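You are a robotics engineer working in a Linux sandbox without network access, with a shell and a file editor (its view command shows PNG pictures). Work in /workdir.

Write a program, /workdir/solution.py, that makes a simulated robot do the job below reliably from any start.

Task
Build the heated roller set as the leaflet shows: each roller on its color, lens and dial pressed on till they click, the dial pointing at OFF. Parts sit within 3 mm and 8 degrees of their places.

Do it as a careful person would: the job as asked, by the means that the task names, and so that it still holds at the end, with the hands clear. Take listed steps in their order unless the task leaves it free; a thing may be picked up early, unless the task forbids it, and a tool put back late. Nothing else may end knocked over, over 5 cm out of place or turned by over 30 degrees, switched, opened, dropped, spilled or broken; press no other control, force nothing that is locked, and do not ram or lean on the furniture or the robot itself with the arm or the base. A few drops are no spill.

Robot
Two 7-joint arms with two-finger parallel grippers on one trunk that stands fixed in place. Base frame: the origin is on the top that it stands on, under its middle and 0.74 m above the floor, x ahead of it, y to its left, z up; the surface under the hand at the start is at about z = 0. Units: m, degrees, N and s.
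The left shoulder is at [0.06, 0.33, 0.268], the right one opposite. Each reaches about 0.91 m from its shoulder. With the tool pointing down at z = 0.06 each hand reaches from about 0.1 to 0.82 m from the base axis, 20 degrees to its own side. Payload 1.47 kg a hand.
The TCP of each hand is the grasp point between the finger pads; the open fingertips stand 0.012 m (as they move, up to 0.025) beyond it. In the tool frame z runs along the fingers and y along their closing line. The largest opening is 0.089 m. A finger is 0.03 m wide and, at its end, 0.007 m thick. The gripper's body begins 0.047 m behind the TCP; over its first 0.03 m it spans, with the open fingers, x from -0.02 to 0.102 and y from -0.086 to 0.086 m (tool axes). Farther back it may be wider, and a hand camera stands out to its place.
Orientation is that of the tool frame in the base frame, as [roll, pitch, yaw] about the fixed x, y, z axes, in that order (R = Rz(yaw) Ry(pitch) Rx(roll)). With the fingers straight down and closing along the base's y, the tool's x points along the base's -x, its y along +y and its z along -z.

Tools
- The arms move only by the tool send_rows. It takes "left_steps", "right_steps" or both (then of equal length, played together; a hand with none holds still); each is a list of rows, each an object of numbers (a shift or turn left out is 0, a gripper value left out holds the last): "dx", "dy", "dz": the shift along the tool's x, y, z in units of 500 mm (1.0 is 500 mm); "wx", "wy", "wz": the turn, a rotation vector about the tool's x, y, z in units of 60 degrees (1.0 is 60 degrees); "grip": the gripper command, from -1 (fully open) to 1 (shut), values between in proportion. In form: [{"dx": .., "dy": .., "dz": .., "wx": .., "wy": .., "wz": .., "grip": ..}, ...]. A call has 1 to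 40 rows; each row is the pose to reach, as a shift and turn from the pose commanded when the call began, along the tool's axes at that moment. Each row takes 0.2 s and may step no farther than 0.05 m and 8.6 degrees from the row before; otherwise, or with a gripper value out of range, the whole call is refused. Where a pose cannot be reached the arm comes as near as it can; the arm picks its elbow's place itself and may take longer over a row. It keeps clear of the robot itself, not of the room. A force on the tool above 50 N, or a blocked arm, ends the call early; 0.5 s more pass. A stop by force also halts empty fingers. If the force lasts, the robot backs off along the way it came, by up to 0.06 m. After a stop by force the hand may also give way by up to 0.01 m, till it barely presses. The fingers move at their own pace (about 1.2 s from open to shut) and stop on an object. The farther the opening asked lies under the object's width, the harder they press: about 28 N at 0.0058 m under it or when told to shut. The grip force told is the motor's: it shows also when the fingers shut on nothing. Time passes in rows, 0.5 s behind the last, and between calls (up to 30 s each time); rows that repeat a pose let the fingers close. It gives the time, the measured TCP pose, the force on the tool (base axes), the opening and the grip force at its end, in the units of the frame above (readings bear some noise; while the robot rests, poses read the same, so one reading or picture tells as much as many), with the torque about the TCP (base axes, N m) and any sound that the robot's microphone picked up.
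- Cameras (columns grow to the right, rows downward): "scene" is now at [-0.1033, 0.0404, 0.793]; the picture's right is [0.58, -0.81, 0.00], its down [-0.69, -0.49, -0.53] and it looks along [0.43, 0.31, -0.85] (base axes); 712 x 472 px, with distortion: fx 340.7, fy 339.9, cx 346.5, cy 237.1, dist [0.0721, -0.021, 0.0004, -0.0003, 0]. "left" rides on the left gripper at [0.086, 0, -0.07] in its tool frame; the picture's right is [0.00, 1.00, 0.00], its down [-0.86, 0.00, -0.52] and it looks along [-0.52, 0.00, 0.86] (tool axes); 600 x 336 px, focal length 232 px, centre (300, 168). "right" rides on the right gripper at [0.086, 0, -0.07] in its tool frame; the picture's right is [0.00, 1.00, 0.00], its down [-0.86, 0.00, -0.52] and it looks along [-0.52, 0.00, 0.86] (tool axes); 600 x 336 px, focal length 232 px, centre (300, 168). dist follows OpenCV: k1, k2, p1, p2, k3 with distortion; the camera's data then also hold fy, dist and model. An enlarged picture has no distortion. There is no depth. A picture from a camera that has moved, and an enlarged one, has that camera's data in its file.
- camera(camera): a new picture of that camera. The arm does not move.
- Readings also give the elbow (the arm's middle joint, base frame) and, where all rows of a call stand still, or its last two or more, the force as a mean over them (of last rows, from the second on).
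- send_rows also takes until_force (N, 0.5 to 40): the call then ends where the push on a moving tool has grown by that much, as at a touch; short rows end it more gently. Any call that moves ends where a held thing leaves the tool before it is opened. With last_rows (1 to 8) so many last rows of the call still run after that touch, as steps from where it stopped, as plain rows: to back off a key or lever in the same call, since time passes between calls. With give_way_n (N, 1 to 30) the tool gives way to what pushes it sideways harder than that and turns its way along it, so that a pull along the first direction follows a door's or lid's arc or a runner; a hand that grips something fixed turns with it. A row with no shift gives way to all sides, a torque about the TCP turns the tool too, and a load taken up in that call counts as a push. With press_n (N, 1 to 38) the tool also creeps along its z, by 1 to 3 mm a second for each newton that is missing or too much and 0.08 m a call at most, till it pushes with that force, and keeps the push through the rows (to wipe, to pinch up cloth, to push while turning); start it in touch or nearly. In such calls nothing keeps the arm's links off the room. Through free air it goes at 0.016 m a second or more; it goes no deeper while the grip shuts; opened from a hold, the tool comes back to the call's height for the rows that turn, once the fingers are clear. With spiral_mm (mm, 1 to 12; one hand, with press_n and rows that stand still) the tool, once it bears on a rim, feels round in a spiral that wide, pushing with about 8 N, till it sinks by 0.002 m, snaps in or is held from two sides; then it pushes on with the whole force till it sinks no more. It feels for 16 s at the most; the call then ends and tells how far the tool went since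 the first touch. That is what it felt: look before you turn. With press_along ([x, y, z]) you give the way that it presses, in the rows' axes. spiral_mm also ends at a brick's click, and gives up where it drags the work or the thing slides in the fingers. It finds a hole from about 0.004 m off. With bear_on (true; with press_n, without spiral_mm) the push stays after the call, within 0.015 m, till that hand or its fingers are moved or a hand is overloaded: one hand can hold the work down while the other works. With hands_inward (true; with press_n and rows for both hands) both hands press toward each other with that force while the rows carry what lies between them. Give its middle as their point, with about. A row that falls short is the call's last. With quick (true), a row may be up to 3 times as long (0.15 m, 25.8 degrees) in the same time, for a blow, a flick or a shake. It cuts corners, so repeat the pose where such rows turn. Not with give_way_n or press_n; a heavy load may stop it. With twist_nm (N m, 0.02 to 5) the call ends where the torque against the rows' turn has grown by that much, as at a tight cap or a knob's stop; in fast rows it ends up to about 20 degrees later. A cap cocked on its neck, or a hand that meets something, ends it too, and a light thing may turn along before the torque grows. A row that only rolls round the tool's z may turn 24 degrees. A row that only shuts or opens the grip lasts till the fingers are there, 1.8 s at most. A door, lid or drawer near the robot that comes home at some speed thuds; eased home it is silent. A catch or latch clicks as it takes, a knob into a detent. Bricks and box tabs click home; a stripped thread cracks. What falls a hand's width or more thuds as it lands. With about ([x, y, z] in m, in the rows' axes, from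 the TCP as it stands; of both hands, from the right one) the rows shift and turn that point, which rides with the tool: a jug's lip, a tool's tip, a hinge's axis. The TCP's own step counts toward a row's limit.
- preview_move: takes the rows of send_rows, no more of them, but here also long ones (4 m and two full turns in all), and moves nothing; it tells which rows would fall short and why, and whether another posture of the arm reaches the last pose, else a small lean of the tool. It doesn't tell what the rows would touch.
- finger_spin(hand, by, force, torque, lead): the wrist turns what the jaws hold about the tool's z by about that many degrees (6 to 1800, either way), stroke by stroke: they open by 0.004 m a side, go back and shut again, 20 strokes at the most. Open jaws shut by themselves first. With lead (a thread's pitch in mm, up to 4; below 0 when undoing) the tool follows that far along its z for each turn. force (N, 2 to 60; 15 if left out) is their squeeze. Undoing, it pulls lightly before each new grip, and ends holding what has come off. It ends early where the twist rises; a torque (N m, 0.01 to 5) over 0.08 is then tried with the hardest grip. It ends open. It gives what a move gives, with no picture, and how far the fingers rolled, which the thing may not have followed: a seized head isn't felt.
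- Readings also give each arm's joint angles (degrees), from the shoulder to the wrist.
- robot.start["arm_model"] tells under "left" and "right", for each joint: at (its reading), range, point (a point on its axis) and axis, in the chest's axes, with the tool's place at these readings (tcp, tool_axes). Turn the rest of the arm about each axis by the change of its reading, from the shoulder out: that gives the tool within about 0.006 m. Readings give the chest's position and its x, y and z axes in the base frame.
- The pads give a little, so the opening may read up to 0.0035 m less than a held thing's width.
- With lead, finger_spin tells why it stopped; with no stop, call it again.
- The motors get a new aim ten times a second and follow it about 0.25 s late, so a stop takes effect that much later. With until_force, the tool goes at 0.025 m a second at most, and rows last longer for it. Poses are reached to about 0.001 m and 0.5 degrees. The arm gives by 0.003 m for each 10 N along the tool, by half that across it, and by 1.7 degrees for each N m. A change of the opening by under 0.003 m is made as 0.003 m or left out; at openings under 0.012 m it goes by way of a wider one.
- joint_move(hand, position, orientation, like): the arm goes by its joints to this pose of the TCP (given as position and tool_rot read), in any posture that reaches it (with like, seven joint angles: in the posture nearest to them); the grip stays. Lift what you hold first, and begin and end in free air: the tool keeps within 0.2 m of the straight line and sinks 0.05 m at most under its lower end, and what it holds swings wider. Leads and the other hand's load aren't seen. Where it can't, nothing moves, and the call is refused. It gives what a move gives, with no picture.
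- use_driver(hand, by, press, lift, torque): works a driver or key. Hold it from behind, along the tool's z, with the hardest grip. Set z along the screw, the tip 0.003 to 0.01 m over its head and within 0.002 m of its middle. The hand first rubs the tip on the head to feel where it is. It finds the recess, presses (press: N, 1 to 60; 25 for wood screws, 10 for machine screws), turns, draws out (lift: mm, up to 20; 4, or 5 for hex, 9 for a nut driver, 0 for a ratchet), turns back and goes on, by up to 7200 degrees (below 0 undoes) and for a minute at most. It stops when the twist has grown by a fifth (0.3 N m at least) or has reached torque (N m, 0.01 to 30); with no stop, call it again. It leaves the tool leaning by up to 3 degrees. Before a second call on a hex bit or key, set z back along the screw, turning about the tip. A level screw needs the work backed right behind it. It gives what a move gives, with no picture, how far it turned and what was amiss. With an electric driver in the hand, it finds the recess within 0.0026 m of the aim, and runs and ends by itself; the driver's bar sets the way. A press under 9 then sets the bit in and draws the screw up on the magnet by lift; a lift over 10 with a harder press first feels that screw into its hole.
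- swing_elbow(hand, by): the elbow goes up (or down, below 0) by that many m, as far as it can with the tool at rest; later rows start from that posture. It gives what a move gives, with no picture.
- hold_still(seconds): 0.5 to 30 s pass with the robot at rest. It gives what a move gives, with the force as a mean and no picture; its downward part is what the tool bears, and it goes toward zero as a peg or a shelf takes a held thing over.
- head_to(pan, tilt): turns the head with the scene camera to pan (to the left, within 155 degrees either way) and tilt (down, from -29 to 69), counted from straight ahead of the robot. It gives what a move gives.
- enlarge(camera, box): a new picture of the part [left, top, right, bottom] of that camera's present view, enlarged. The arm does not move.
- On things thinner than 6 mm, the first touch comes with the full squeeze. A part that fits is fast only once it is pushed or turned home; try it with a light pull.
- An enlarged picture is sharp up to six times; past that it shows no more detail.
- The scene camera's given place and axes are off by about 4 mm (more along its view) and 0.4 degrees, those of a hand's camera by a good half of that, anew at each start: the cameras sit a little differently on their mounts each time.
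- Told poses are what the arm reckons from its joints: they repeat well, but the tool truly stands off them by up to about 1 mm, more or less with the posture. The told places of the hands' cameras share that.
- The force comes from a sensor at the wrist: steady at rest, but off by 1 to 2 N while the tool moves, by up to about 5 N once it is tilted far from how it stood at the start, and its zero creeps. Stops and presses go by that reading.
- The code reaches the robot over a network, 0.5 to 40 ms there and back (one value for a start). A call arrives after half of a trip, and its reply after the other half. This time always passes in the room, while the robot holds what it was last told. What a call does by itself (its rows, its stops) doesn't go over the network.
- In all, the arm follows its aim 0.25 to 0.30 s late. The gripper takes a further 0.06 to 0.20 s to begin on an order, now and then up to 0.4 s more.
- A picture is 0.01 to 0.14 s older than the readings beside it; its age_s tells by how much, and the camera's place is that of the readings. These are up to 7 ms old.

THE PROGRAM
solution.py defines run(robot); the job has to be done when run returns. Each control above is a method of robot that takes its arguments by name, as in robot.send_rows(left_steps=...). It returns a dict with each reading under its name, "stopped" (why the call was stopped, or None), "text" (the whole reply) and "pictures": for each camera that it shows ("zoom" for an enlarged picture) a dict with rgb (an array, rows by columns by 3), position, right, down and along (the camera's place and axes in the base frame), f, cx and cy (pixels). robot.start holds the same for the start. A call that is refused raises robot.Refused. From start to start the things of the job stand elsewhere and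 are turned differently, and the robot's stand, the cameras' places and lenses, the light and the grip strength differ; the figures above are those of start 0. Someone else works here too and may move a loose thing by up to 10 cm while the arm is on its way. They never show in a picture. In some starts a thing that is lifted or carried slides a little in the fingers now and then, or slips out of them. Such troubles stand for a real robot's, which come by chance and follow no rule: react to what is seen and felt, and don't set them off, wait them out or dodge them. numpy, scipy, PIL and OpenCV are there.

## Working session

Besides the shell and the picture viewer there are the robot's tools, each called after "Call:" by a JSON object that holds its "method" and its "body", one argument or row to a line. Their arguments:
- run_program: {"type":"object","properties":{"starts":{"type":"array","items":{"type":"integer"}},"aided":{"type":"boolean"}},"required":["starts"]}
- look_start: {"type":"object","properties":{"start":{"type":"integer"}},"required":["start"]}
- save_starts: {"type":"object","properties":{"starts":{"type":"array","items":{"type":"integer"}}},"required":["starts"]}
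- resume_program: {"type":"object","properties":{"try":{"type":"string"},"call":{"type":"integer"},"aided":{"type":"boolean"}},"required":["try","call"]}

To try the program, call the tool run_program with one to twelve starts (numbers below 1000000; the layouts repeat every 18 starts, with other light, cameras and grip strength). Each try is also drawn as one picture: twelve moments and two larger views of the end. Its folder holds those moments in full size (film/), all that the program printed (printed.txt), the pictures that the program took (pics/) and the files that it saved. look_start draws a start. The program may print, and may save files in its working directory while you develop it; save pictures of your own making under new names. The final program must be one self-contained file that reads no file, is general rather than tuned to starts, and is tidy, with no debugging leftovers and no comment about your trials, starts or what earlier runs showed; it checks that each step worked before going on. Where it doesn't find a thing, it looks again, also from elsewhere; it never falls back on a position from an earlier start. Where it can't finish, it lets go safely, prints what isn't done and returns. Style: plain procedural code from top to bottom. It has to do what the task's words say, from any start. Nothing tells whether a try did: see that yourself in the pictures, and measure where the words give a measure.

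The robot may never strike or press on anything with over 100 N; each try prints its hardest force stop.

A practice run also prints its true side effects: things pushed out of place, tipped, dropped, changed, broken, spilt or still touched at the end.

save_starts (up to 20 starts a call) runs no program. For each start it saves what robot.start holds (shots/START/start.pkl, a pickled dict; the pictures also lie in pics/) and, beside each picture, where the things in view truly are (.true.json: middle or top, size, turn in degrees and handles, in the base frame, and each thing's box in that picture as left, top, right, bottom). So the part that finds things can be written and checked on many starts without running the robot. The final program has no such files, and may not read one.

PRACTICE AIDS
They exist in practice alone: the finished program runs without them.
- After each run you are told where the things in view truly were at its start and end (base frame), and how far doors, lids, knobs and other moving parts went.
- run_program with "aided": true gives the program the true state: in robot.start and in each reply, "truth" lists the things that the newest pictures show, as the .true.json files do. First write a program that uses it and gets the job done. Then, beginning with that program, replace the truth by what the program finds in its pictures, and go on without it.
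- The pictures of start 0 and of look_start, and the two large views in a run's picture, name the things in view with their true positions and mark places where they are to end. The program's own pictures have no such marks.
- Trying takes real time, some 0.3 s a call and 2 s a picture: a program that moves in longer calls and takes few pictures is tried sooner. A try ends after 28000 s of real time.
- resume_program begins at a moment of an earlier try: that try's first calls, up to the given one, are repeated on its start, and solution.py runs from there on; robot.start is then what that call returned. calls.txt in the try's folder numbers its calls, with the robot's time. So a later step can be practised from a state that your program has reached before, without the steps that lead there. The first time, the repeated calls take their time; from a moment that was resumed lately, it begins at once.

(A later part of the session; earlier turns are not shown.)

```bash
cd /workdir && cat src/40_see.py src/45_find.py
```

```text
# ---------------------------------------------------------------------------
# Pictures, and fitting models to them
# ---------------------------------------------------------------------------

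NOMINAL_MOUNT = shift(0.086, 0, -0.07) @ turn("y", -31.16) @ turn("z", 90)
HAND_PICTURE = np.array([600, 336])
HAND_FOCUS = 232.3


def make_view(shot, T):
    """A picture with its camera's pose and its colour gradients."""
    rgb = cv2.GaussianBlur(shot["rgb"].astype(np.float32), (0, 0), 0.8)
    gx, gy = cv2.Sobel(rgb, -1, 1, 0) / 8, cv2.Sobel(rgb, -1, 0, 1) / 8
    tensor = np.dstack([(gx * gx).sum(2), (gx * gy).sum(2), (gy * gy).sum(2)])
    grain = np.sqrt(np.percentile(tensor[::4, ::4, 0] + tensor[::4, ::4, 2], 40))
    return {"rgb": rgb, "tensor": tensor, "faint": 0.8 + 1.5 * grain, "T": T, "f": shot["f"],
            "centre": np.array([shot["cx"], shot["cy"]]) - 0.5, "solids": [], "maps": {}}


def project(view, points):
    """The pixel of each point; points behind the camera land far outside the picture."""
    c = (points - view["T"][:3, 3]) @ view["T"][:3, :3]
    uv = c[..., :2] / np.maximum(c[..., 2:], 0.01) * view["f"] + view["centre"]
    return np.where(c[..., 2:] > 0.01, uv, -1e4)


def at_height(view, uv, z):
    """Where the rays through these pixels meet the level plane at z."""
    xy = (np.asarray(uv, float) - view["centre"]) / view["f"]
    rays = np.concatenate([xy, np.ones_like(xy[..., :1])], -1) @ view["T"][:3, :3].T
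    return view["T"][:3, 3] + rays * (z - view["T"][2, 3]) / np.minimum(rays[..., 2:], -1e-6)


def in_picture(view, uv, border=3):
    height, width = view["rgb"].shape[:2]
    return (uv[..., 0] > border) & (uv[..., 0] < width - 1 - border) & (uv[..., 1] > border) & (uv[..., 1] < height - 1 - border)


def pixel_size(view, points):
    return np.maximum((points - view["T"][:3, 3]) @ view["T"][:3, 2], 0.01) / view["f"]


def sample(image, uv):
    """The image's values at these pixels; zero outside it."""
    count = uv.size // 2
    grid = np.resize(uv.astype(np.float32), (count // 2048 + 1, 2048, 2))
    values = cv2.remap(image, grid, None, cv2.INTER_LINEAR)
    return values.reshape((-1,) + image.shape[2:])[:count].reshape(uv.shape[:-1] + image.shape[2:])


def hidden(view, points, solids, margin):
    """Which of the points lie behind one of the solids, or within the margin of doing so."""
    if not len(points) or not solids:
        return np.zeros(len(points), bool)
    eye, pack, middle = view["T"][:3, 3], packed(solids), points.mean(0)
    spread = norm(points - middle, axis=1).max()
    near = distances(np.linspace(middle, eye, 30), pack).min(1) < spread + 0.015
    length = norm(eye - points, axis=1)
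    steps = np.concatenate([[0, 0.001, 0.002, 0.004, 0.007], np.arange(0.011, length.max(), 0.008)])
    way = points + np.minimum(steps[:, None] / length, 1 - 0.04 / length)[..., None] * (eye - points)
    depth = distances(way.reshape(-1, 3), pack, near).reshape(-1, len(steps), len(points))
    return np.any(depth.min(1) < np.minimum(depth[:, 0], margin) - 0.0004, 0)


def outline(model, T, view, spacing=6):
    """Points and directions, in the model's frame, along those of its edges that the view shows."""
    points, directions = [np.zeros((0, 3))], [np.zeros((0, 3))]
    for piece in model["pieces"]:
        uv = project(view, apply(T, piece))
        if uv.min() > -1e4:
            order = cv2.convexHull(uv.astype(np.float32), returnPoints=False)[:, 0]
            order = np.append(order, order[0])
            way = np.append(0, np.cumsum(norm(np.diff(uv[order], axis=0), axis=1)))
            at = (np.arange(int(way[-1] / spacing) + 3) + 0.5) / (int(way[-1] / spacing) + 3) * way[-1]
            k = np.clip(np.searchsorted(way, at) - 1, 0, len(order) - 2)
            side = piece[order[k + 1]] - piece[order[k]]
            points.append(piece[order[k]] + side * ((at - way[k]) / np.maximum(way[k + 1] - way[k], 1e-9))[:, None])
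            directions.append(unit(side))
    points, directions = np.vstack(points), np.vstack(directions)
    keep = np.nonzero(in_picture(view, project(view, apply(T, points))))[0]
    keep = keep[::len(keep) // 700 + 1]
    keep = keep[~hidden(view, apply(T, points[keep]), moved(T, model["solids"]), 0)]
    keep = keep[~hidden(view, apply(T, points[keep]), view["solids"], 0.002)]
    return points[keep], directions[keep]


def edge_normals(view, T, points, directions):
    uv = project(view, apply(T, points))
    along = unit(project(view, apply(T, points + 0.001 * directions)) - uv)
    return uv, along[..., ::-1] * (1, -1)


def edge_score(view, poses, points, directions, slack):
    """For each pose, the sum over the points of how well an edge runs their way within `slack` metres."""
    blur = int(np.clip(round(0.6 * slack / np.median(pixel_size(view, poses[:, :3, 3]))), 1, 12))
    if blur not in view["maps"]:
        xx, xy, yy = np.moveaxis(view["tensor"], 2, 0)
        field = np.dstack([xx - yy, 2 * xy]) / (xx + yy + (2 * view["faint"]) ** 2)[..., None]
        view["maps"][blur] = cv2.GaussianBlur(field, (0, 0), blur) * max(1, 0.6 * blur)
    uv, n = edge_normals(view, poses, points, directions)
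    field = sample(view["maps"][blur], uv)
    return np.clip(field[..., 0] * (n[..., 0] ** 2 - n[..., 1] ** 2) + field[..., 1] * 2 * n[..., 0] * n[..., 1], -0.3, 1).sum(-1)


def nearest_edges(view, uv, normals, reach_px):
    """How far along its normal each point's likeliest edge lies (pixels), and how much it is to be trusted."""
    steps = np.arange(-np.ceil(reach_px.max()) - 1, np.ceil(reach_px.max()) + 1.1, 0.5)
    xx, xy, yy = np.moveaxis(sample(view["tensor"], uv[:, None] + steps[:, None] * normals[:, None]), 2, 0)
    nx, ny = normals[:, :1], normals[:, 1:]
    across = xx * nx * nx + 2 * xy * nx * ny + yy * ny * ny
    strength = np.sqrt(np.maximum(across - 3 * (xx + yy - across), 0))
    before, here, after = strength[:, :-2], strength[:, 1:-1], strength[:, 2:]
    peak = (here >= before) & (here > after) & (here > view["faint"])
    merit = peak * np.sqrt(here) * np.exp(-2 * (steps[1:-1] / reach_px[:, None]) ** 2)
    rows, k = np.arange(len(uv)), merit.argmax(1)
    a, b, c = before[rows, k], here[rows, k], after[rows, k]
    offset = steps[1:-1][k] + 0.25 * (a - c) / np.minimum(a - 2 * b + c, -1e-6)
    return offset, peak[rows, k] * b / (b + 4 * view["faint"])


def refine(model, T, views, frame, spread, reach_m=0.002):
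    """Pull the model's edges onto those in the views. `spread` tells how far T may be off along and about
    the axes of `frame` (metres, degrees). Gives the pose and the share of the model's edges that were found."""
    spread = np.concatenate([spread[:3], np.radians(spread[3:])])
    total, change = np.zeros(6), np.eye(4)
    for count, share in enumerate((1, 1, 0.6, 0.6, 0.35, 0.35, 0.2, 0.2)):
        if count in (0, 4):
            outlines = [outline(model, T, view) for view in views]
        pivot = change @ frame
        system, push, found, expected = np.diag(spread ** -2.0), -total / spread ** 2, 0, 0
        for view, (points, directions) in zip(views, outlines):
            if len(points):
                uv, normals = edge_normals(view, T, points, directions)
                world = apply(T, points)
                size = pixel_size(view, world)
                reach_px = np.clip(share * reach_m / size, 2.5, 25)
                offset, trust = nearest_edges(view, uv, normals, reach_px)
                slope = np.stack([np.sum((project(view, world + 1e-5 * axis) - uv) * normals, 1) / 1e-5
                                  for axis in pivot[:3, :3].T], 1)
                jacobian = np.hstack([slope, np.cross(apply(inv(pivot), world), slope)])
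                weight = trust / (1 + (3 * offset / reach_px) ** 2) ** 2 * 60 / (len(points) + 60)
                system += jacobian.T @ (weight[:, None] * jacobian)
                push += jacobian.T @ (weight * offset)
                found += np.sum((trust > 0) & (np.abs(offset) < 0.8 + 0.00012 / size))
                expected += len(points)
        step = np.linalg.solve(system, push)
        total += step
        move = pivot @ pose(step[:3], Rotation.from_rotvec(step[3:]).as_matrix()) @ inv(pivot)
        T, change = move @ T, move @ change
    return T, found / (expected + 10)


def grid(*axes):
    return [axis.ravel() for axis in np.meshgrid(*axes, indexing="ij")]


def around(limit, step):
    return np.arange(-round(limit / step), round(limit / step) + 1) * step


def finger_model(openings):
    """The edges of the fingers that a hand's camera sees against the room."""
    pieces = []
    for opening, side in zip(*grid(openings, (1, -1))):
        tip, half = fingertip(opening), opening / 2 + 0.00009
        lines = [((-0.011, half, tip), (0.011, half, tip)), ((-0.01458, half, tip - 0.005), (-0.01458, half, tip - 0.034)),
                 ((0.01611, half + 0.00687, tip - 0.004), (0.01611, half + 0.00687, tip - 0.011)),
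                 ((0.0155, half + 0.003, tip - 0.00055), (0.0155, half + 0.0055, tip - 0.00055))]
        pieces += [np.array(line) * (1, side, 1) for line in lines]
    return {"pieces": pieces, "solids": []}


def mount_from_fingers(shots, openings):
    """Where the camera really sits on its hand, from pictures of the fingers."""
    model, views = finger_model(openings), [make_view(shot, NOMINAL_MOUNT) for shot in shots]
    for view in views:
        darkest = cv2.erode(view["rgb"].mean(2), np.ones((9, 9)))
        view["tensor"] *= (darkest < 2 * np.percentile(darkest, 10) + 15)[..., None]
        view["faint"] *= 3
    poses = shift(*grid(*[around(0.007, 0.0007)] * 3))
    score = sum(edge_score(view, poses, *outline(model, np.eye(4), view, 12), 0.0007) for view in views)
    fits = [refine(model, poses[k], views, poses[k] @ NOMINAL_MOUNT, (0.003,) * 3 + (0.2,) * 3, 0.001)
            for k in np.argsort(-score)[:4]]
    T, support = max(fits, key=lambda fit: fit[1])
    return inv(T) @ NOMINAL_MOUNT, support


# ---------------------------------------------------------------------------
# Finding things by their colours and edges
# ---------------------------------------------------------------------------

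BALL = unit(np.array(grid(*[(-1, 0, 1)] * 3)).T)


def paint(view, white):
    """Note for each pixel which colours it shows, as bits; zero where the robot is in the way."""
    hsv = cv2.cvtColor((view["rgb"] / white).astype(np.float32), cv2.COLOR_RGB2HSV)
    flags = np.full(hsv.shape[:2], 1 << len(COLOURS), np.uint16)
    for bit, (hue, depth, light) in enumerate(COLOURS.values()):
        match = ((hsv[..., 0] - hue[0]) % 360 <= hue[1] - hue[0]) & (hsv[..., 1] >= depth[0]) & (hsv[..., 1] <= depth[1])
        flags[match & (hsv[..., 2] >= light[0]) & (hsv[..., 2] <= light[1])] |= 1 << bit
    for solid in view["robot"]:
        balls = probes([solid])
        balls = balls[norm(balls[:, :3] - view["T"][:3, 3], axis=1) > balls[:, 3] + 0.015]
        uv = project(view, balls[:, None, :3] + (balls[:, 3, None, None] + 0.001) * BALL).reshape(-1, 2)
        if len(uv) and np.any(uv[:, 0] > -1e4):
            cv2.fillConvexPoly(flags, cv2.convexHull(uv[uv[:, 0] > -1e4].astype(np.int32)), 0)
    view["flags"] = flags


def colour_votes(model, poses, view, behind=None):
    """For each pose and mark: how many of the mark's points the view shows, and how many of them in its colour."""
    seen, right = [], []
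    for colour, points, normals in model["marks"]:
        world = apply(poses, points)
        uv = project(view, world)
        facing = np.sum(np.atleast_2d(normals) @ np.swapaxes(poses[:, :3, :3], 1, 2) * unit(view["T"][:3, 3] - world), -1)
        shown = in_picture(view, uv, 0) & ((facing > 0.25) | ~np.any(normals))
        if behind:
            shown[shown] = ~hidden(view, world[shown], behind, 0.001)
        u, v = np.moveaxis(np.where(shown[..., None], uv + 0.5, 0).astype(int), -1, 0)
        flags = view["flags"][v, u] * shown
        match = (flags >> list(COLOURS).index(colour.split()[-1])) & 1 != colour.startswith("not")
        seen.append(np.sum(flags > 0, 1))
        right.append(np.sum((flags > 0) & match, 1))
    return np.array([seen, right], float)


def colour_score(model, poses, views, exact=False):
    """How well the colours agree with each pose, from 0 to 1; a mark that no view shows counts as undecided."""
    seen, right = sum(colour_votes(model, poses, view, exact and view["solids"]) for view in views)
    weight = np.minimum(seen / np.array([[min(len(points), 4)] for _, points, _ in model["marks"]]), 1)
    share = (right + 0.1) / (seen + 0.6)
    return np.exp((np.sum(weight * np.log(0.1 + 0.9 * share), 0) - 0.3) / (weight.sum(0) + 0.01) + 0.3 / len(seen))


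def fit(kind, T, views, frame, span, spread):
    """The best pose near T. It is sought within `span` (metres, degrees) in the x-y plane of `frame`,
    then refined within `spread`. Gives the pose and the share of the thing's edges that were found."""
    model = MODELS[kind]
    reach_m, angle = span
    while True:
        moves = frame @ flat_pose(*grid(*[around(reach_m, reach_m / 4)] * 2, [0], around(angle, angle / 4) if angle else [0]))
        poses = moves @ inv(frame) @ T
        outlines = [outline(model, T, view, 10) for view in views]
        edges = sum(edge_score(view, poses, *lines, reach_m / 4) for view, lines in zip(views, outlines) if len(lines[0]))
        best = np.argmax(edges / (sum(len(points) for points, _ in outlines) + 1) + 0.3 * colour_score(model, poses, views))
        T, frame, reach_m, angle = poses[best], moves[best], reach_m / 3, angle / 3
        if reach_m < 0.002 and np.radians(angle) * model["size"] < 0.003:
            return refine(model, T, views, frame, spread)


def fit_resting(kind, T, views, reach_m):
    """Fit a thing that stands or lies within about `reach_m` of T."""
    model = MODELS[kind]
    upright = abs(T[2, 2]) > 0.7
    angle = 0 if upright and not model["period"] else min(np.degrees(reach_m / model["size"]) * 1.5, 45)
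    spread = (0.003, 0.003, 0.004, 3, 3, 3) if kind == "deck" else (0.003, 0.003, 0.0006, 0.25, 0.25, 5)
    return fit(kind, T, views, pose(middle_of(kind, T)), (reach_m, angle), spread)


def middle_of(kind, T):
    return apply(T, [MODELS[kind]["middle"]])[..., 0, :]


def guesses(kind, views, area, taken, level):
    """Resting poses in the area (x range, y range) whose colours agree with the views, best first."""
    model = MODELS[kind]
    step = np.clip(model["size"] / 8, 0.0025, 0.01)
    xs, ys = np.arange(*area[0], step), np.arange(*area[1], step)
    places = shift(*grid(xs, ys, [level]))
    colour, points, _ = model["marks"][0]
    poses = []
    for rest in model["rests"]:
        key = apply(rest, points).mean(0)
        lead = {"marks": [(colour, key[None] * UP, np.zeros(3))]}
        hits = sum(colour_votes(lead, places, view)[1, 0] for view in views).reshape(len(xs), len(ys))
        cells = 2 * int((norm(key[:2]) + model["size"] / 4) / step) + 1
        near = places[cv2.dilate(hits, np.ones((cells, cells))).ravel() > 0]
        if taken and len(near):
            near = near[clearance(near, np.array([[0, 0, 0.003, 0]]), packed(taken), 0.002) > 0.001]
        period = model["period"] or 360 * (abs(rest[2, 2]) < 0.7)
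        yaws = np.linspace(0, period, int(np.radians(period) * model["size"] / step / 2) + 1, endpoint=False)
        yaws = yaws if model["yaws"] is None else model["yaws"]
        poses.append((near[:, None] @ turn("z", yaws) @ rest).reshape(-1, 4, 4))
    poses = np.concatenate(poses)
    score = np.concatenate([colour_score(model, some, views) for some in np.array_split(poses, len(poses) // 10000 + 1)])
    order = np.argsort(-score)
    return poses[order[score[order] > 0.3]], step


def search(kind, views, area, count, taken=(), level=0.0):
    """Up to `count` sightings (score, pose) of this kind, best first. `taken` are solids where it cannot be."""
    model = MODELS[kind]
    poses, step = guesses(kind, views, area, taken, level)
    fits = []
    while len(poses) and len(fits) < 3 * count + 3:
        T, support = fit_resting(kind, poses[0], views, 1.5 * step)
        fits.append((colour_score(model, T[None], views, True)[0] * min(1, support / 0.45), T))
        apart = norm(middle_of(kind, poses) - middle_of(kind, poses[0]), axis=1)
        axis = 0 if kind == "heater" else 2
        turned = poses[:, :3, axis] @ poses[0, :3, axis] < 0.3
        poses = poses[(apart > 0.5 * model["size"]) | turned]
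    sightings = []
    for score, T in sorted(fits, key=lambda found: -found[0]):
        if all(norm(middle_of(kind, T) - middle_of(kind, other)) > 0.6 * model["size"] for _, other in sightings):
            sightings.append((score, T))
    return sightings[:count]
```

```bash
cd /workdir && cat src/50_look.py src/60_plan.py
```

```text
# ---------------------------------------------------------------------------
# Looking at the table
# ---------------------------------------------------------------------------

SURE = 0.6                                   # the least score of a sighting that is believed
TABLE_AREA = ((0.0, 0.76), (-0.4, 0.7))
OVERVIEWS = [((0.33, 0.36), 90, 0), ((0.2, 0.3), 0, 20), ((0.33, 0.17), 90, 0), ((0.33, -0.03), 90, 0)]
MORE_VIEWS = [((0.45, 0.42), -90, 10), ((0.5, 0.05), 180, 15), ((0.12, 0.1), 0, 25), ((0.1, 0.52), -20, 30),
              ((0.3, -0.22), 90, 10), ((0.62, -0.03), 170, 25), ((0.35, 0.55), -110, 25), ((0.1, -0.15), 20, 25)]


def zoom(hand, left, top, right, bottom):
    return now["robot"].enlarge(camera=hand, box=[int(left), int(top), int(right), int(bottom)])["pictures"]["zoom"]


def calibrate(hand):
    """Find where the hand's camera really sits, by the fingers that it sees."""
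    shots, openings = [], []
    for opening, columns in ((WIDEST, ((75, 235), (365, 525))), (0.031, ((220, 380),))):
        set_opening(hand, opening)
        openings.append(now[hand + "_opening"])
        shots += [zoom(hand, left, 184, right, 296) for left, right in columns]
    mount, support = mount_from_fingers(shots, openings)
    now[hand + " mount"] = mount if support > 0.25 else NOMINAL_MOUNT


def look(hand, subject=None, focus=None, radius=0.03):
    """The view of the hand's camera, and an enlarged one round the focus if one is given."""
    T = tool(hand) @ now[hand + " mount"]
    views = [make_view(now["robot"].camera(camera=hand)["pictures"][hand], T)]
    rgb = views[0]["rgb"]
    if hand + " tint" not in now:
        darkest = rgb.min(2)
        now[hand + " tint"] = np.median(rgb[(darkest > np.percentile(darkest, 70)) & (rgb.max(2) < 250)], 0)
    whites = [now[hand + " tint"] * np.percentile((rgb / now[hand + " tint"]).min(2), 90)]
    if focus is not None:
        half = np.clip(radius / pixel_size(views[0], focus), 28, 110) * HAND_PICTURE / HAND_PICTURE[1]
        centre = np.clip(project(views[0], focus), half, HAND_PICTURE - half)
        (left, top), (right, bottom) = (centre - half).astype(int), (centre + half).astype(int)
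        views.append(make_view(zoom(hand, left, top, right, bottom), T))
        whites.append(whites[0] * views[1]["rgb"].mean() / rgb[top:bottom, left:right].mean())
    for view, white in zip(views, whites):
        view["robot"] = arm_solids("left") + arm_solids("right") + MAST
        paint(view, white)
    return about(views, subject)


def about(views, subject):
    """The views, told what may hide the subject in them."""
    others = [part for part in parts if part["T"] is not None and part is not subject and part["kind"] != "cover"]
    solids = room.get("leaflet", []) + [solid for part in others for solid in solids_of(part)]
    for view in views:
        view["solids"] = view["robot"] + solids
    return views


def viewpoint(point, sides, leans, distances, hands=HANDS):
    """Bring a free hand's camera to look at the point from one of these sides; gives the hand, or None."""
    side, lean, distance = grid(sides, leans, distances)
    cameras = flat_pose(*point, side) @ turn("y", lean) @ shift(z=distance) @ turn("y", 188) @ turn("z", -90)
    offers = []
    for hand in hands:
        price, q = reach(hand, cameras @ inv(NOMINAL_MOUNT), (0, 0, 0), now[hand + "_opening"], held_by(hand), margin=0.02)
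        price += 2 * np.abs(lean - leans[0]) + 1000 * np.abs(distance - distances[0]) + 100 * (hand == "right")
        offers.append((price.min(), hand, q[np.argmin(price)]))
    for price, hand, q in sorted(offers, key=lambda offer: offer[0]):
        if price < np.inf:
            try:
                go(hand, q)
                return hand
            except Trouble as trouble:
                print(trouble)


def overview(point, side, lean):
    hand = viewpoint((*point, 0), side + np.array([0, 12, -12, 180]), (lean, lean + 12), (0.45, 0.5))
    return look(hand) if hand else []


def near(point, distance):
    return (point[0] - distance, point[0] + distance), (point[1] - distance, point[1] + distance)


def find_missing(views, area):
    """Give each part whose place is not known one of the sightings of its kind."""
    for kind in dict.fromkeys(part["kind"] for part in parts if part["T"] is None):
        missing = [part for part in parts if part["kind"] == kind and part["T"] is None]
        taken = [solid for part in parts if part["T"] is not None and not part["hand"] for solid in solids_of(part)]
        sightings = search(kind, about(views, None), area, len(missing), taken + room.get("leaflet", []))
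        for part, (score, T) in zip(missing, sightings):
            if score > SURE:
                part["T"] = T


def lay_out_room(views):
    """Set the walls, the leaflets and the other set beside ours as obstacles. True if they were seen."""
    mat = search("mat", about(views, None), ((0.15, 0.45), (0.05, 0.45)), 1)
    leaflet = search("leaflet", views, ((0.33, 0.72), (0.0, 0.58)), 1)
    if not (mat and leaflet and mat[0][0] > 0.5 and leaflet[0][0] > SURE):
        return False
    now["mat"] = T = mat[0][1]
    stand = MODELS["leaflet"]["solids"]
    room["leaflet"] = moved(leaflet[0][1], stand) + moved(T @ shift(0.57, 0.165), stand) + moved(T @ shift(0.63, 0.165), stand)
    room["walls"] = moved(T, [block((-2, -0.362), (-2, 2), (-1, 2)), block((-2, 2), (0.4, 2), (-1, 2))])
    room["other set"] = moved(T, [can(62, (0, 24), 427, 59), can(27, (0, 27), 415, -76), can(14, (0, 25), 495, -96),
                                  block((0.5, 0.9), (-0.06, 0.14), (0, 0.11)), block((0.66, 0.9), (-0.11, 0), (0, 0.06))])
    return True


def survey():
    """Find the station and all parts from above, keeping high and near the robot until the room is known."""
    room["mast"] = MAST
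    room["unknown"] = [block((-2, 2), (0.51, 2), (-1, 2)), block((0.15, 1), (-1, 1), (0, 0.2)), block((0.5, 1), (-1, 1), (0, 0.27))]
    views = [view for spot in OVERVIEWS for view in overview(*spot)]
    for spot in MORE_VIEWS + [None]:
        if "unknown" in room and lay_out_room(views):
            room["uncertain"] = room.pop("unknown")[1:2]
        if "unknown" not in room:
            find_missing(views, TABLE_AREA)
        if all(part["T"] is not None for part in parts):
            return room.pop("uncertain")
        views += overview(*spot) if spot else []
    raise Trouble("not found: " + ", ".join(part["name"] for part in parts if part["T"] is None))


def in_place(part, views):
    """False if the views show that the part is not where it was thought to be."""
    model = MODELS[part["kind"]]
    seen, right = sum(colour_votes(model, part["T"][None], view, view["solids"]) for view in about(views, part))[..., 0]
    return seen[0] < 0.3 * len(model["marks"][0][1]) or right[0] > 0.3 * seen[0]


def keep_track(views):
    """Follow the loose parts that the views show to have been moved."""
    for part in parts:
        if part["T"] is not None and not part["hand"] and not part["seated"] and not in_place(part, views):
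            part.update(last=part["T"], T=None)
            find_missing(views, near(part["last"][:2, 3], 0.13))


def sight(part, views, reach_m):
    """Measure a resting part where it was thought to be, or else near there. True if it was found."""
    T, support = fit_resting(part["kind"], part["T"], about(views, part), reach_m)
    if support > 0.3 and colour_score(MODELS[part["kind"]], T[None], views, True)[0] > SURE:
        part["T"] = T
    else:
        part.update(last=part["T"], T=None)
        find_missing(views, near(part["last"][:2, 3], 0.13))
    return part["T"] is not None


def inspect(part):
    """Look closely at a small part, and at the pegs and holders round it."""
    point = middle_of(part["kind"], part["T"])
    hand = viewpoint(point, np.arange(0, 360, 30), (5, 20, 35), (0.24, 0.3, 0.38))
    if hand:
        views = look(hand, part, point, 0.045)
        part.update(last=part["T"], T=None)
        find_missing(views, near(point, 0.02))
        find_missing(views, near(point, 0.13))
        for kind in ("holder", "peg"):
            found = search(kind, about(views, None), near(point, 0.06), 3)
            room[kind] = [solid for score, T in found if score > SURE for solid in moved(T, MODELS[kind]["solids"])]


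def find_all():
    """Look for lost parts: round where each was last, then over the whole table."""
    lost = [part for part in parts if part["T"] is None]
    spots = [(part["last"][:2, 3], side, 10) for part in lost for side in (90, 0)]
    views = []
    for spot in spots + OVERVIEWS + MORE_VIEWS:
        if all(part["T"] is not None for part in parts):
            return
        views = views[-3:] + overview(*spot)
        keep_track(views[-1:])
        find_missing(views, near(spot[0], 0.3))
    if any(part["T"] is None for part in parts):
        raise GiveUp("not found again: " + ", ".join(part["name"] for part in parts if part["T"] is None))


# ---------------------------------------------------------------------------
# Choosing grips
# ---------------------------------------------------------------------------
# A grip is the tool's pose in the part's frame. Grips come in families of one width, best family first.

HOVER = 0.09          # how far over its goal the hand stops to look
NEAR = 0.028          # and where it looks for the second time
PLAY = 0.010          # how much wider than a part the fingers open
FAIR = 330            # a plan at this price is good enough to stop looking for a better one
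ROUND = np.arange(0, 360, 15.0)


def grips(contact, floor, width, spins, pitches, offsets=(0,), base=np.eye(4), price=0):
    """Grips from above with the pads at the contact point and the fingers no lower than `floor` (millimetres)."""
    spin, pitch, offset = grid(spins, pitches, offsets)
    sine, room_below = np.abs(np.sin(np.radians(pitch))), contact[2] - floor
    inset = np.minimum(16, 0.55 * room_below / np.maximum(sine, 1e-6))
    depth = (room_below - inset * sine) / np.cos(np.radians(pitch))
    G = pose(mm(contact)) @ turn("z", spin) @ shift(x=offset / 1000) @ turn("x", 180) @ turn("y", pitch)
    G = G @ shift((16 - inset) * np.sign(pitch) / 1000, 0, depth / 1000 - fingertip(width / 1000))
    return {"G": inv(base) @ G, "width": width / 1000, "price": price + 3 * np.abs(pitch)}


def seating_grips(kind):
    """The grips with which a part can be put on its seat."""
    pitches = ((0,), (-15, 15), (-30, 30), (-45, 45))
    if kind == "deck":
        return [grips((0, 0, 18), 9, width, spins, pitch, offsets, price=price) for pitch in pitches[:3]
                for width, spins, offsets, price in ((6, (0, 180), (-20, 20), 0), (60, (90, 270), (0,), 120))]
    if kind == "cover":
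        return [grips((0, 0, 93), 84, width, spins, pitch, price=price) for pitch in pitches[:3]
                for width, spins, price in ((13.6, (0, 180), 0), (70, (90, 270), 120))]
    if kind in ROLLERS:
        return [grips((0, 0, 60), 38, 2 * ROLLERS[kind][0], (0,), pitch) for pitch in pitches + ((-60, 60),)]
    contact, floor, width, spins = {"dial": (11, 2.5, 28, ROUND), "lens": (13.5, 8.8, 14, (0,)), "tub": (31.5, 19, 33, (0,))}[kind]
    return [grips((0, 0, contact), floor, width, spins, pitch) for pitch in pitches[:2 if kind == "lens" else 4]]


def carrying_grips(part):
    """The grips with which a part can be lifted as it rests now, whether or not they suit its seat."""
    kind, rest = part["kind"], resting_pose(part["kind"], part["T"])
    if rest[2, 2] > 0.7:
        return seating_grips(kind)
    pitches = ((0,), (-20, 20), (-40, 40))
    if kind == "lens":
        return [grips((-19.4, 0, 7), 1.2, 8, (0, 180), (0,), base=rest)] + [
            family for pitch in pitches for family in (
                grips((2.5, 0, 7), 1.2, 14, (0, 180), pitch, (-12, 0, 12) if pitch == (0,) else (0,), rest),
                grips((0, 0, 7), 1.2, 19.4, (90, 270), pitch, (-11, 0, 11) if pitch == (0,) else (0,), rest, 60))]
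    radius, height = {"dial": (14, 17), "tub": (15.9, 35)}.get(kind) or (ROLLERS[kind][0] - 0.9, 62)
    if rest[2, 2] < -0.7:
        return [grips((0, 0, height - 3), 0.6 * height, 2 * radius, (0,), pitch, base=rest) for pitch in pitches]
    low = min(-18, -height / 4 - 10) + height / 8
    return [grips((x, 0, radius), max(1.5, radius - 10), 2 * radius, (0, 180), pitch, base=rest) for x in (low, 0) for pitch in pitches]


def resting_pose(kind, T):
    """The way of resting that T comes closest to."""
    return min(MODELS[kind]["rests"], key=lambda rest: abs(rest[2, 2] - T[2, 2]))


def twins(kind, T, lying_too=False):
    """The poses in which the part looks the same as in T."""
    period = MODELS[kind]["period"]
    if period:
        return T @ turn("z", np.arange(0, 360, period))
    return T @ turn("z", ROUND if lying_too or abs(T[2, 2]) > 0.7 else np.zeros(1))


def seat_of(part):
    return parts[0]["T"] @ part["seat"]


def way_back(tools, slanted):
    """The shift from each tool pose to its hover pose: straight up, or back along the fingers."""
    return HOVER * (-tools[..., :3, 2] if slanted else UP + 0 * tools[..., :3, 2])


def best_way(hand, part, poses, family, slanted=False, **options):
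    """For each grip of the family: the lowest price over these poses of the part, the pose, and the hover posture."""
    solids = MODELS[part["kind"]]["solids"]
    shape = len(poses), len(family["G"])
    tools = (poses[:, None] @ family["G"]).reshape(-1, 4, 4)
    back = way_back(tools, slanted)
    cargo = moved(poses[0], solids) + moved(pose(back.mean(0)) @ poses[0], solids)
    price, q = reach(hand, tools, back, family["width"] + PLAY, part, cargo, **options)
    for share in (0.2, 0.4, 0.7, 1) * slanted:
        carried = pose(share * back) @ np.repeat(poses, shape[1], 0)
        price[clearance(carried, probes(solids), packed(things([part]))) < 0.003] = np.inf
    for failed in part["failed"]:
        distance, angle = gap(tools, failed)
        price += 400 * ((distance < 0.004) & (angle < 20))
    price = price.reshape(shape) + np.where(clearance(family["G"], PALM_BALLS, packed(solids)) > 0.004, 0, np.inf)
    k, each = price.argmin(0), np.arange(shape[1])
    return price[k, each], poses[k], q.reshape(shape + (7,))[k, each]


def cheapest(part, poses, families, further=lambda hand, family: 0, hands=HANDS, slanted=False, **options):
    """The cheapest way to take the part with a grip of these families, or None. `further(hand, family)` prices
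    what each grip is to do afterwards."""
    best = {"price": np.inf}
    for family in families:
        for hand in hands:
            base = family["price"] + 40 * (hand != now["busy hand"])
            if best["price"] > FAIR + base.min() / 2:
                price, T, q = best_way(hand, part, poses, family, slanted, **options)
                if price.min() + base.min() < best["price"]:
                    price = price + base + further(hand, family)
                    k = np.argmin(price)
                    if price[k] < best["price"]:
                        best = {"price": price[k], "hand": hand, "T": T[k], "G": family["G"][k], "width": family["width"],
                                "q": q[k], "back": way_back(T[k] @ family["G"][k], slanted)}
    return best if best["price"] < np.inf else None


def seating_price(part):
    return lambda hand, family: best_way(hand, part, twins(part["kind"], seat_of(part)), family)[0]


def receiving_grips(part, hand, G, width):
    """The seating grips that this hand can use while the other one holds the part with the grip G."""
    kind, found = part["kind"], []
    holder = packed(moved(G, PALM + finger_solids(width + PLAY)))
    for family in seating_grips(kind)[:2]:
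        usable = seating_price(part)(hand, family) < np.inf
        balls = probes(PALM + finger_solids(family["width"] + PLAY))
        for spin in twins(kind, np.eye(4))[::2]:
            free = usable & (clearance(spin @ family["G"], balls, holder) > 0.002)
            found += [(price, grip) for price, grip in zip(family["price"][free], spin @ family["G"][free])]
    return found and {"price": np.array([f[0] for f in found]), "G": np.array([f[1] for f in found]), "width": family["width"]}


def plan_pick(part):
    """How to take the part, and what for: to seat it, to hand it over, or to set it down in a better place."""
    kind = part["kind"]
    poses = twins(kind, part["T"])

    def receiving_price(hand, family):
        return np.array([0 if receiving_grips(part, OTHER[hand], G, family["width"]) else np.inf for G in family["G"]])

    ways = [("seat", twins(kind, part["T"], True), seating_grips(kind), seating_price(part))]
    if part["T"][2, 2] < 0.7:
        ways.append(("hand over", poses, carrying_grips(part)[:1 if kind == "lens" else 3], receiving_price))
    ways.append(("set down", poses, carrying_grips(part)))
    for purpose, *way in ways:
        plan = cheapest(part, *way) or cheapest(part, *way, slanted=True)
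        if plan:
            return dict(plan, purpose=purpose)
    raise Trouble(f"neither hand can get at the {part['name']}")
```

```bash
cd /workdir && cat src/70_handle.py src/90_run.py dev/debug.py dev/lib.py dev/ed.py mk.sh dev/t30.py
```

```text
# ---------------------------------------------------------------------------
# Handling parts
# ---------------------------------------------------------------------------

ENTRY = {"deck": 0.0555, "cover": 0.008, "dial": 0.010, "lens": 0.007, "tub": 0.010, **dict.fromkeys(ROLLERS, 0.0515)}
SMALL = ("dial", "lens")


def nearest_twin(kind, T, like):
    """The pose that looks the same as T and is turned most nearly as `like` is."""
    period = MODELS[kind]["period"]
    spin = yaw_of(inv(T) @ like)
    return T @ turn("z", np.round(spin / period) * period if period else spin)


def feel_to(hand, goal, step=0.005, force=6.0):
    """Move toward the goal until something is touched; True if it was."""
    return bool(slide(hand, goal, step, until_force=force)["stopped"])


def measure_held(part, views, reach_m=0.004):
    """Measure how the part sits in the fingers. True if it was seen there."""
    kind, T = part["kind"], tool(part["hand"])
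    pads = T @ shift(z=fingertip(part["width"]) - 0.008) @ turn("x", 90)
    spread = (0.003, 0.003, 0.0005, 0.5, 4 if kind == "dial" else 0.5, 4)
    for span in ((reach_m, 4), (0.015, 24)):
        found, support = fit(kind, part["T"], about(views, part), pads, span, spread)
        log("held", part["name"], twist(inv(T @ part["in_hand"]) @ found), support)
        if support > 0.3:
            part.update(T=found, in_hand=inv(T) @ found)
            return True
    return False


def measure_heater(views):
    heater = parts[0]
    riders = [part for part in parts if part["seated"]]
    T, support = fit_resting("heater", heater["T"], about(views, heater), 0.004)
    log("heater", twist(inv(heater["T"]) @ T), support)
    if support < 0.3:
        for part in riders:
            part["T"] = None
        found = search("heater", about(views, heater), near(heater["T"][:2, 3], 0.12), 1)
        T = found[0][1] if found and found[0][0] > 0.4 else None
        note({})
    if T is None:
        return False
    heater["T"] = T
    note({})
    return True


def grasp(part, plan):
    """From the hover posture, look, close in and grip. False if the part is not where the plan had it."""
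    hand, kind, width, back = plan["hand"], part["kind"], plan["width"], plan["back"]
    now[hand + " way out"] = unit(back)
    expected, balls = plan["T"], probes(PALM + finger_solids(width + PLAY))
    giver = part["hand"]
    for stop, reach_m in ((NEAR / HOVER, 0.008), (0, 0.003)):
        views = look(hand, part, middle_of(kind, part["T"]) if kind in SMALL else None, 0.025)
        if giver:
            T, support = fit(kind, part["T"], views, tool(giver) @ shift(z=0.016) @ turn("x", 90), (reach_m / 2, 6), (0.002,) * 3 + (1, 1, 4))
            log("offered", twist(inv(part["T"]) @ T), support)
            part.update(T=T, in_hand=inv(tool(giver)) @ T)
        else:
            found = sight(part, views, reach_m)
            keep_track(views[:1])
            if not found or any(other["T"] is None for other in parts):
                return False
        T = nearest_twin(kind, part["T"], expected)
        log("seen", part["name"], twist(inv(expected) @ T))
        distance, angle = gap(T, expected)
        way = pose(np.outer((0, 0.1, 0.3), back)) @ T @ plan["G"]
        if distance > 0.015 or angle > 15 or clearance(way, balls, packed(things([part]))).min() < 0.0005:
            return False
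        if stop:
            slide(hand, pose(stop * back) @ T @ plan["G"], 0.015)
    goal = T @ plan["G"]
    slide(hand, pose(0.9 * NEAR / HOVER * back) @ goal)
    if feel_to(hand, goal, 0.004) and gap(tool(hand), goal)[0] > 0.002:
        part["failed"].append(goal)
        raise Trouble(f"the fingers met something on their way to the {part['name']}")
    set_opening(hand, 0)
    log("closed", now[hand + "_opening"], width, now[hand + "_force"])
    if not width - 0.0055 < now[hand + "_opening"] < width + 0.003:
        part["failed"].append(goal)
        set_opening(hand, width + PLAY)
        raise Trouble(f"the fingers did not close on the {part['name']} as they should")
    if giver:
        set_opening(giver, part["width"] + PLAY)
    in_hand = inv(tool(hand)) @ T
    in_hand[1, 3] = inv(plan["G"])[1, 3]
    part.update(hand=hand, width=width, in_hand=in_hand, seated=False)
    return True


def pick(part):
    """Lift the part; gives what the grip was chosen for, or None if the part has to be looked for anew."""
    plan = plan_pick(part)
    hand = now["busy hand"] = plan["hand"]
    log("plan", part["name"], hand, plan["purpose"], round(plan["price"]), plan["q"].round(), twist(plan["G"]))
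    set_opening(hand, plan["width"] + PLAY)
    go(hand, plan["q"])
    if not grasp(part, plan):
        withdraw()
        return None
    slide(hand, pose(0.25 * plan["back"]) @ tool(hand), 0.007)
    slide(hand, pose(0.75 * plan["back"]) @ tool(hand))
    return plan["purpose"]


def present_grip(part):
    return {"G": inv(part["in_hand"])[None], "width": part["width"], "price": np.zeros(1)}


def hand_over(part):
    """Pass the part to the other hand, which takes it from its top."""
    giver, taker, kind = part["hand"], OTHER[part["hand"]], part["kind"]
    measure_held(part, look(giver, part, middle_of(kind, part["T"]), MODELS[kind]["size"] + 0.012))
    family = receiving_grips(part, taker, inv(part["in_hand"]), part["width"])
    if not family:
        return set_down(part)
    x, y, heading, lean, spin = grid((0.3, 0.38), (0.0, 0.1), SIDE[taker] * np.array([65, 90, 115]), (45, 70), np.arange(0, 360, 45))
    poses = flat_pose(x, y, 0.24, heading) @ turn("y", lean) @ turn("z", spin)
    price, q = reach(giver, poses @ inv(part["in_hand"]), (0, 0, 0), part["width"] + PLAY, part, margin=0.02)
    options = []
    for k in np.argsort(price)[:12]:
        if price[k] < np.inf:
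            plan = cheapest(part, poses[k][None], [family], hands=[taker], slanted=True, other=arm_solids(giver, q[k]))
            options += [(price[k] + plan["price"], k, plan)] if plan else []
    if not options:
        raise Trouble(f"no way was found to hand the {part['name']} over")
    _, k, plan = min(options, key=lambda option: option[0])
    log("meeting", price[k], plan["price"], q[k].round(), plan["q"].round(), twist(poses[k]))
    go(giver, q[k])
    set_opening(taker, plan["width"] + PLAY)
    travel(taker, plan["q"])
    if not grasp(part, plan):
        raise Trouble(f"the {part['name']} was not offered as expected")
    now["busy hand"] = taker
    slide(giver, tool(giver) @ shift(z=-0.02), 0.007)
    slide(giver, tool(giver) @ shift(z=-0.05))
    slide(taker, pose(plan["back"] / 2) @ tool(taker))


def release(part):
    """Open the fingers and lift the hand clear."""
    hand = part["hand"]
    part["hand"] = None
    set_opening(hand, part["width"] + 0.8 * PLAY)
    slide(hand, shift(z=0.025) @ tool(hand), 0.008)
    slide(hand, shift(z=HOVER - 0.025) @ tool(hand))


def set_down(part):
    """Put the held part on a bare spot of the mat where both hands get at it well."""
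    hand, kind = part["hand"], part["kind"]
    measure_held(part, look(hand, part, middle_of(kind, part["T"]), MODELS[kind]["size"] + 0.012))
    up = -inv(part["in_hand"])[:3, 2]
    rest = max(MODELS[kind]["rests"][:2], key=lambda rest: rest[2, 2] * up[2] + np.hypot(*rest[2, :2]) * np.hypot(*up[:2]))
    if abs(rest[2, 2]) < 0.7:
        rest = rest @ turn("z", 180 - np.degrees(np.arctan2(up[1], up[0])))
    centre = apply(now["mat"], [(0.22, 0, 0)])[0]
    viewpoint(centre, np.arange(0, 360, 45), (0, 15), (0.36, 0.42), [hand])
    view, size = look(hand, part)[0], 1000 * MODELS[kind]["size"] + 18
    disc = spots(*[around(size, 6)] * 2, 0)
    bare = {"marks": [("blue", disc[norm(disc, axis=1) < size / 1000], UP)]}
    places = now["mat"] @ shift(*grid(around(0.32, 0.01), around(0.12, 0.01), [0]))
    share = colour_votes(bare, places, view)[1, 0] / len(bare["marks"][0][1])
    free = clearance(places, np.array([[0, 0, 0.01, 0]]), packed(things([part])), 0.07)
    merit = 10 * share + 10 * free - 2 * norm(places[:, :2, 3] - (0.36, 0.03), axis=1)
    poses = (places[np.argsort(-merit)[:12:3], None] @ turn("z", np.arange(0, 360, 30)) @ rest).reshape(-1, 4, 4)
    price, T, q = best_way(hand, part, poses, present_grip(part))
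    if np.isinf(price[0]):
        raise Trouble(f"no place was found to set the {part['name']} down")
    go(hand, q[0])
    goal = T[0] @ inv(part["in_hand"])
    slide(hand, shift(z=0.015) @ goal, 0.015)
    feel_to(hand, shift(z=-0.002) @ goal, 0.0015, 4)
    release(part)
    part["T"] = T[0]


def height_over_seat(part):
    return (inv(seat_of(part)) @ part["T"])[2, 3]


def over_seat(part, height):
    """The tool's pose that holds the part this high over its seat."""
    return nearest_twin(part["kind"], seat_of(part), part["T"]) @ shift(z=height) @ inv(part["in_hand"])


def seat(part):
    """Bring the held part over its seat, line it up by sight and lower it by feel."""
    hand, kind = part["hand"], part["kind"]
    entry, heater = ENTRY[kind], parts[0]
    price, T, q = best_way(hand, part, twins(kind, seat_of(part)), present_grip(part), margin=0.0002)
    if np.isinf(price[0]):
        return set_down(part)
    go(hand, q[0])
    for height, close in ((max(entry + 0.008, 0.018), False), (entry + 0.004, True)):
        aim = apply(seat_of(part), [(0, 0, entry + 0.01)])[0]
        views = look(hand, part, aim if close and kind not in ("deck", "cover") else None, 0.04)
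        before = heater["T"]
        if not measure_held(part, views):
            raise Trouble(f"the {part['name']} cannot be made out in the fingers")
        if not measure_heater(views) or gap(before, heater["T"])[0] > 0.012:
            raise Trouble("the heater is not where it was")
        goal = over_seat(part, height)
        if gap(goal, tool(hand))[1] > 25:
            raise Trouble(f"the {part['name']} has turned in the fingers")
        slide(hand, shift(z=max(0, tool(hand)[2, 3] - goal[2, 3])) @ goal)
        slide(hand, goal, 0.015)
    for height, step in ((entry - 0.008, 0.0015), (0.004, 0.005), (-0.003, 0.001)):
        if height < height_over_seat(part) - 0.002 and feel_to(hand, over_seat(part, height), step, 5):
            break
    log("lowered", height_over_seat(part), now[hand + "_force"], now[hand + "_torque"])
    if kind in SMALL:
        press_home(part)
    if height_over_seat(part) > 0.0025:
        raise Trouble(f"the {part['name']} stopped {height_over_seat(part) * 1000:.0f} mm over its seat")
    release(part)
    views = look(hand, part, middle_of(kind, seat_of(part)) if kind in SMALL else None)
    part["seated"] = True
    note({})
    measure_heater(views)
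    T, support = fit_resting(kind, part["T"], about(views, part), 0.003)
    log("check", twist(inv(part["T"]) @ T), support, colour_score(MODELS[kind], T[None], views, True))


def press_home(part):
    hand = part["hand"]
    down = -tool(hand)[2, :3]
    for force in (15, 25, 36):
        reply = call("send_rows", **{hand + "_steps": [{"dz": 0.0}] * 8}, press_n=force, press_along=down.tolist())
        log("press", force, height_over_seat(part), reply["text"])
        if "click" in reply["text"]:
            return


def withdraw():
    """After trouble, lift any low hand straight up."""
    for hand in HANDS:
        lowest = apply(tool(hand), hand_balls(hand)[:, :3])[:, 2].min()
        if lowest < 0.125:
            try:
                slide(hand, pose(min(0.13 - lowest, HOVER) * now[hand + " way out"]) @ tool(hand), 0.01)
            except Trouble as trouble:
                print(trouble)


def install(part):
    """Do all that it takes to get one part onto its seat."""
    for _ in range(10):
        try:
            find_all()
            purpose = "seat"
            if not part["hand"]:
                if part["kind"] in SMALL:
                    inspect(part)
                purpose = part["T"] is not None and pick(part)
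            if purpose == "hand over":
                hand_over(part)
            if purpose == "set down":
                set_down(part)
            if part["hand"]:
                seat(part)
            if part["seated"]:
                return
        except Trouble as trouble:
            print(trouble)
            withdraw()
    raise GiveUp(f"the {part['name']} could not be seated")


# ---------------------------------------------------------------------------
# The job
# ---------------------------------------------------------------------------

def list_parts():
    """The heater, then the parts in the leaflet's order, each with its seat in the heater's frame."""
    steps = [("heater", "heater", None), ("deck", "deck", (0, 25, 44.6))]
    steps += [(kind, f"{kind} roller", (x, y + 25, 48.6)) for kind in ROLLERS for x, y, size in POSTS if size == kind]
    steps += [("dial", "dial", (70, -59, 42)), ("lens", "lens", (0, -59, 35)), ("tub", "pin tub", (-75, -59, 32)),
              ("cover", "cover", (0, 25, 42))]
    return [{"kind": kind, "name": name, "seat": pose(mm(place)) if place else None, "T": None, "hand": None,
             "seated": False, "failed": []} for kind, name, place in steps]


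def run(robot):
    now.clear()
    room.clear()
    now.update({"robot": robot, "busy hand": "left", "left way out": UP, "right way out": UP})
    parts[:] = list_parts()
    note(robot.start)
    try:
        for hand in HANDS:
            calibrate(hand)
        survey()
        for part in parts[1:]:
            install(part)
    except (Trouble, GiveUp) as trouble:
        print("Stopped:", trouble)
    dump()


import pickle, time
np.set_printoptions(precision=2, suppress=True, linewidth=200)
def twist(T): return np.r_[T[:3,3]*1e3,Rotation.from_matrix(T[:3,:3]).as_rotvec(degrees=True)]
CALLS=[0]; SHOTS=[]
def log(*a): print('   ',f"[{now.get('t',0):.0f}]",*[round(float(x),4) if isinstance(x,(float,np.floating)) else x for x in a])
def snap(): return dict(now={k:v for k,v in now.items() if k!='robot'},room=dict(room),parts=[dict(p) for p in parts])
_note=note
def note(reply):
    if 't' in reply: now['t']=reply['t']
    if reply.get('stopped'): log('STOP',reply['stopped'])
    if reply.get('sound') or reply.get('sounds'): log('SOUND',reply.get('sound'),reply.get('sounds'))
    return _note(reply)
_mv=make_view
def make_view(shot,T):
    if 'busy hand' in now: SHOTS.append(dict(shot=shot,T=T,**snap()))
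    return _mv(shot,T)
def dump():
    pickle.dump(SHOTS,open('shots.pkl','wb')); log('cpu',time.process_time(),'pictures',len(SHOTS))
def call(name, **a):
    try: r=getattr(now["robot"],name)(**a)
    except now['robot'].Refused as e:
        log('REFUSED',name,np.array(a.get('like',0)),joints(a['hand']) if 'hand' in a else '',str(e)[:400]); raise
    if name=='joint_move':
        note(r); d=np.abs(joints(a['hand'])-a['like']).max()
        if d>4: log('joint_move off',np.array(a['like']),joints(a['hand']))
    return note(r)
import time,glob,pickle,re,sys,json
for _f in sorted(glob.glob('src/[0-8]*.py')): exec(compile(open(_f).read(),_f,'exec'))
np.set_printoptions(precision=3,suppress=True,linewidth=170)
def twist(T): return np.r_[T[:3,3]*1e3,Rotation.from_matrix(T[:3,:3]).as_rotvec(degrees=True)]
def draw(view,model,T,im=None,col=None):
    im=view['rgb'].clip(0,255).astype(np.uint8).copy() if im is None else im
    P,D=outline(model,T,view)
    if len(P):
        uv,n=edge_normals(view,T,P,D); off,tr=nearest_edges(view,uv,n,np.full(len(P),2.5))
        for p,o,t in zip(uv,off,tr): cv2.circle(im,tuple(np.round(p*16).astype(int)),16,col or ((0,255,0) if t>0 and abs(o)<1 else (255,0,0)),-1,cv2.LINE_AA,4)
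    return im
def sheet(ims,cols=3,f='pics/a.png'):
    H=max(i.shape[0] for i in ims);W=max(i.shape[1] for i in ims)
    ims=[np.pad(i,((0,H-i.shape[0]),(0,W-i.shape[1]),(0,0))) for i in ims]
    while len(ims)%cols: ims.append(ims[0]*0)
    cv2.imwrite(f,np.vstack([np.hstack(ims[r:r+cols]) for r in range(0,len(ims),cols)])[:,:,::-1])
def old_mount(L,hand):
    F=[(S[h+'_opening'],c) for t,h,S,c in L if t=='finger' and h==hand]; shots=[]
    for k,(o,c) in enumerate(F):
        c=dict(c); r=c['rgb']
        if k==0: c['rgb']=r[:,:420]
        elif k==1: c['rgb']=r[:,180:]; c['cx']-=180
        else: c['rgb']=r[:,60:540]; c['cx']-=60
        shots.append(c)
    return mount_from_fingers(shots,(F[0][0],F[2][0]))
def load_views(d,tags):
    L=pickle.load(open(d+'/log.pkl','rb')); M={h:old_mount(L,h)[0] for h in HANDS}; out=[]
    for t,h,S,c in L:
        if t in tags:
            now.update(S); v=make_view(c,tool(h)@M[h]); v['solids']=[('arm',arm_solids(h))]; v['tool']=tool(h); v['tag']=t
            v['told']=pose(c['position'],np.array([c['right'],c['down'],c['along']]).T)@inv(NOMINAL_MOUNT)@M[h]; out.append(v)
    return out
def ortho(views,T,hx,hy,res):
    X,Y=np.meshgrid(np.arange(-hx,hx,res),np.arange(hy,-hy,-res)); P=apply(T,np.stack([X,Y,0*X],-1).reshape(-1,3)).reshape(X.shape+(3,))
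    im=np.zeros(X.shape+(3,),np.float32)
    for v in views:
        uv=project(v,P); m=in_picture(v,uv,0); im[m]=sample(v['rgb'],uv)[m]
    return im.clip(0,255).astype(np.uint8)
NAMES={'roller deck':'deck','small roller':'small','heat dial':'dial','lamp lens':'lens','pin tub':'tub','medium roller':'medium','roller heater':'heater','large roller':'large','roller cover':'cover','roller set leaflet':'leaflet'}
def things(s):
    T={}
    for k in (s%18,s%18+18):
      for c in ['scene','left','right']:
        for t in json.load(open(f'shots/{k}/pics/000_{c}.true.json'))['things']:
            if t['name'] in NAMES and not any(n==t['name'] and norm(np.subtract(p,t['centre']))<0.008 for n,p in T): T[(t['name'],tuple(t['centre']))]=dict(t,kind=NAMES[t['name']])
    return [T[k] for k in sorted(T)]
def sub(f,a,b,n=1):
    import glob
    f=glob.glob(f'/workdir/src/{f}*')[0] if f.isdigit() else f
    s=open(f).read(); assert a in s,(f,a); open(f,'w').write(s.replace(a,b) if n==0 else s.replace(a,b,n))
def swap(f,start,end,new):
    import glob
    f=glob.glob(f'/workdir/src/{f}*')[0]
    s=open(f).read(); a=s.index(start); b=s.index(end,a+1) if end else len(s); open(f,'w').write(s[:a]+new+s[b:])
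cat src/*.py dev/debug.py > solution.py; python -m pyflakes solution.py 2>/dev/null; python -c "exec(open('solution.py').read())"
exec(open('dev/lib.py').read().replace('def things(s)','def truth(s)')); exec(open('src/90_run.py').read())
def log(*a): pass
OFF={1:(-.05,.05),9:(-.1,0),11:(0,-.1),12:(-.1,0),14:(0,-.15)}
def put(h,q):
    T=link_frames(h,q)[7][0]; now.update({h+'_joint angles':q,h+'_position':T[:3,3],h+'_tool_rot':Rotation.from_matrix(T[:3,:3]).as_euler('xyz',degrees=True),h+'_opening':0.04})
def setup(s):
    now.clear(); room.clear(); parts[:]=list_parts(); now['busy hand']='left'; TH=truth(s)
    for h in HANDS: put(h,PARKED[h])
    ox,oy=OFF.get(s,(0,0)); now['mat']=T=flat_pose(0.3465+ox,0.3+oy,0,-90); room['mast']=MAST
    stand=MODELS['leaflet']['solids']; lf=[flat_pose(*t['centre'][:2],0,t['yaw'])@shift(y=-0.0965) for t in TH if t['kind']=='leaflet']
    room['leaflet']=(moved(lf[0],stand) if lf else [])+moved(T@shift(0.57,0.165),stand)
    room["walls"] = moved(T, [block((-2, -0.362), (-2, 2), (-1, 2)), block((-2, 2), (0.4, 2), (-1, 2))])
    for t in TH:
        k=t['kind']; p=next((p for p in parts if p['kind']==k and p['T'] is None),None)
        if p is None: continue
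        if k=='lens': p['T']=flat_pose(*t['centre'][:2],0,t['yaw']+180)@lying(7,19.4)
        else: p['T']=flat_pose(*t['centre'][:2],max(0,t['centre'][2]-t['size'][2]/2) if k=='deck' else 0,t['yaw']-(90 if k=='dial' else 0)*0)
if __name__=='__main__':
  for s in map(int,sys.argv[1:]):
    setup(s); out=[]; t0=time.time()
    for p in parts[1:]:
        if p['T'] is None: out.append(p['kind']+'?')
        else:
            try:
                pl=plan_pick(p); G=pl['G']; now['busy hand']=pl['hand']
                out.append(f"{p['kind'][:3]}:{pl['hand'][0]}{pl['price']:.0f}"+({'seat':'','hand over':'H','set down':'SD'}[pl['purpose']])+(f"/{180-lean_of(G):.0f}" if 1<180-lean_of(G)<89 else '')+('s' if pl['back'][2]<0.089 else '')+('/long' if pl['width']>0.05 else ''))
            except Trouble as e: out.append(p['kind']+':FAIL')
        p['seated']=True; note({})
    print(s,'%.0fs'%(time.time()-t0),*out,flush=True)
```

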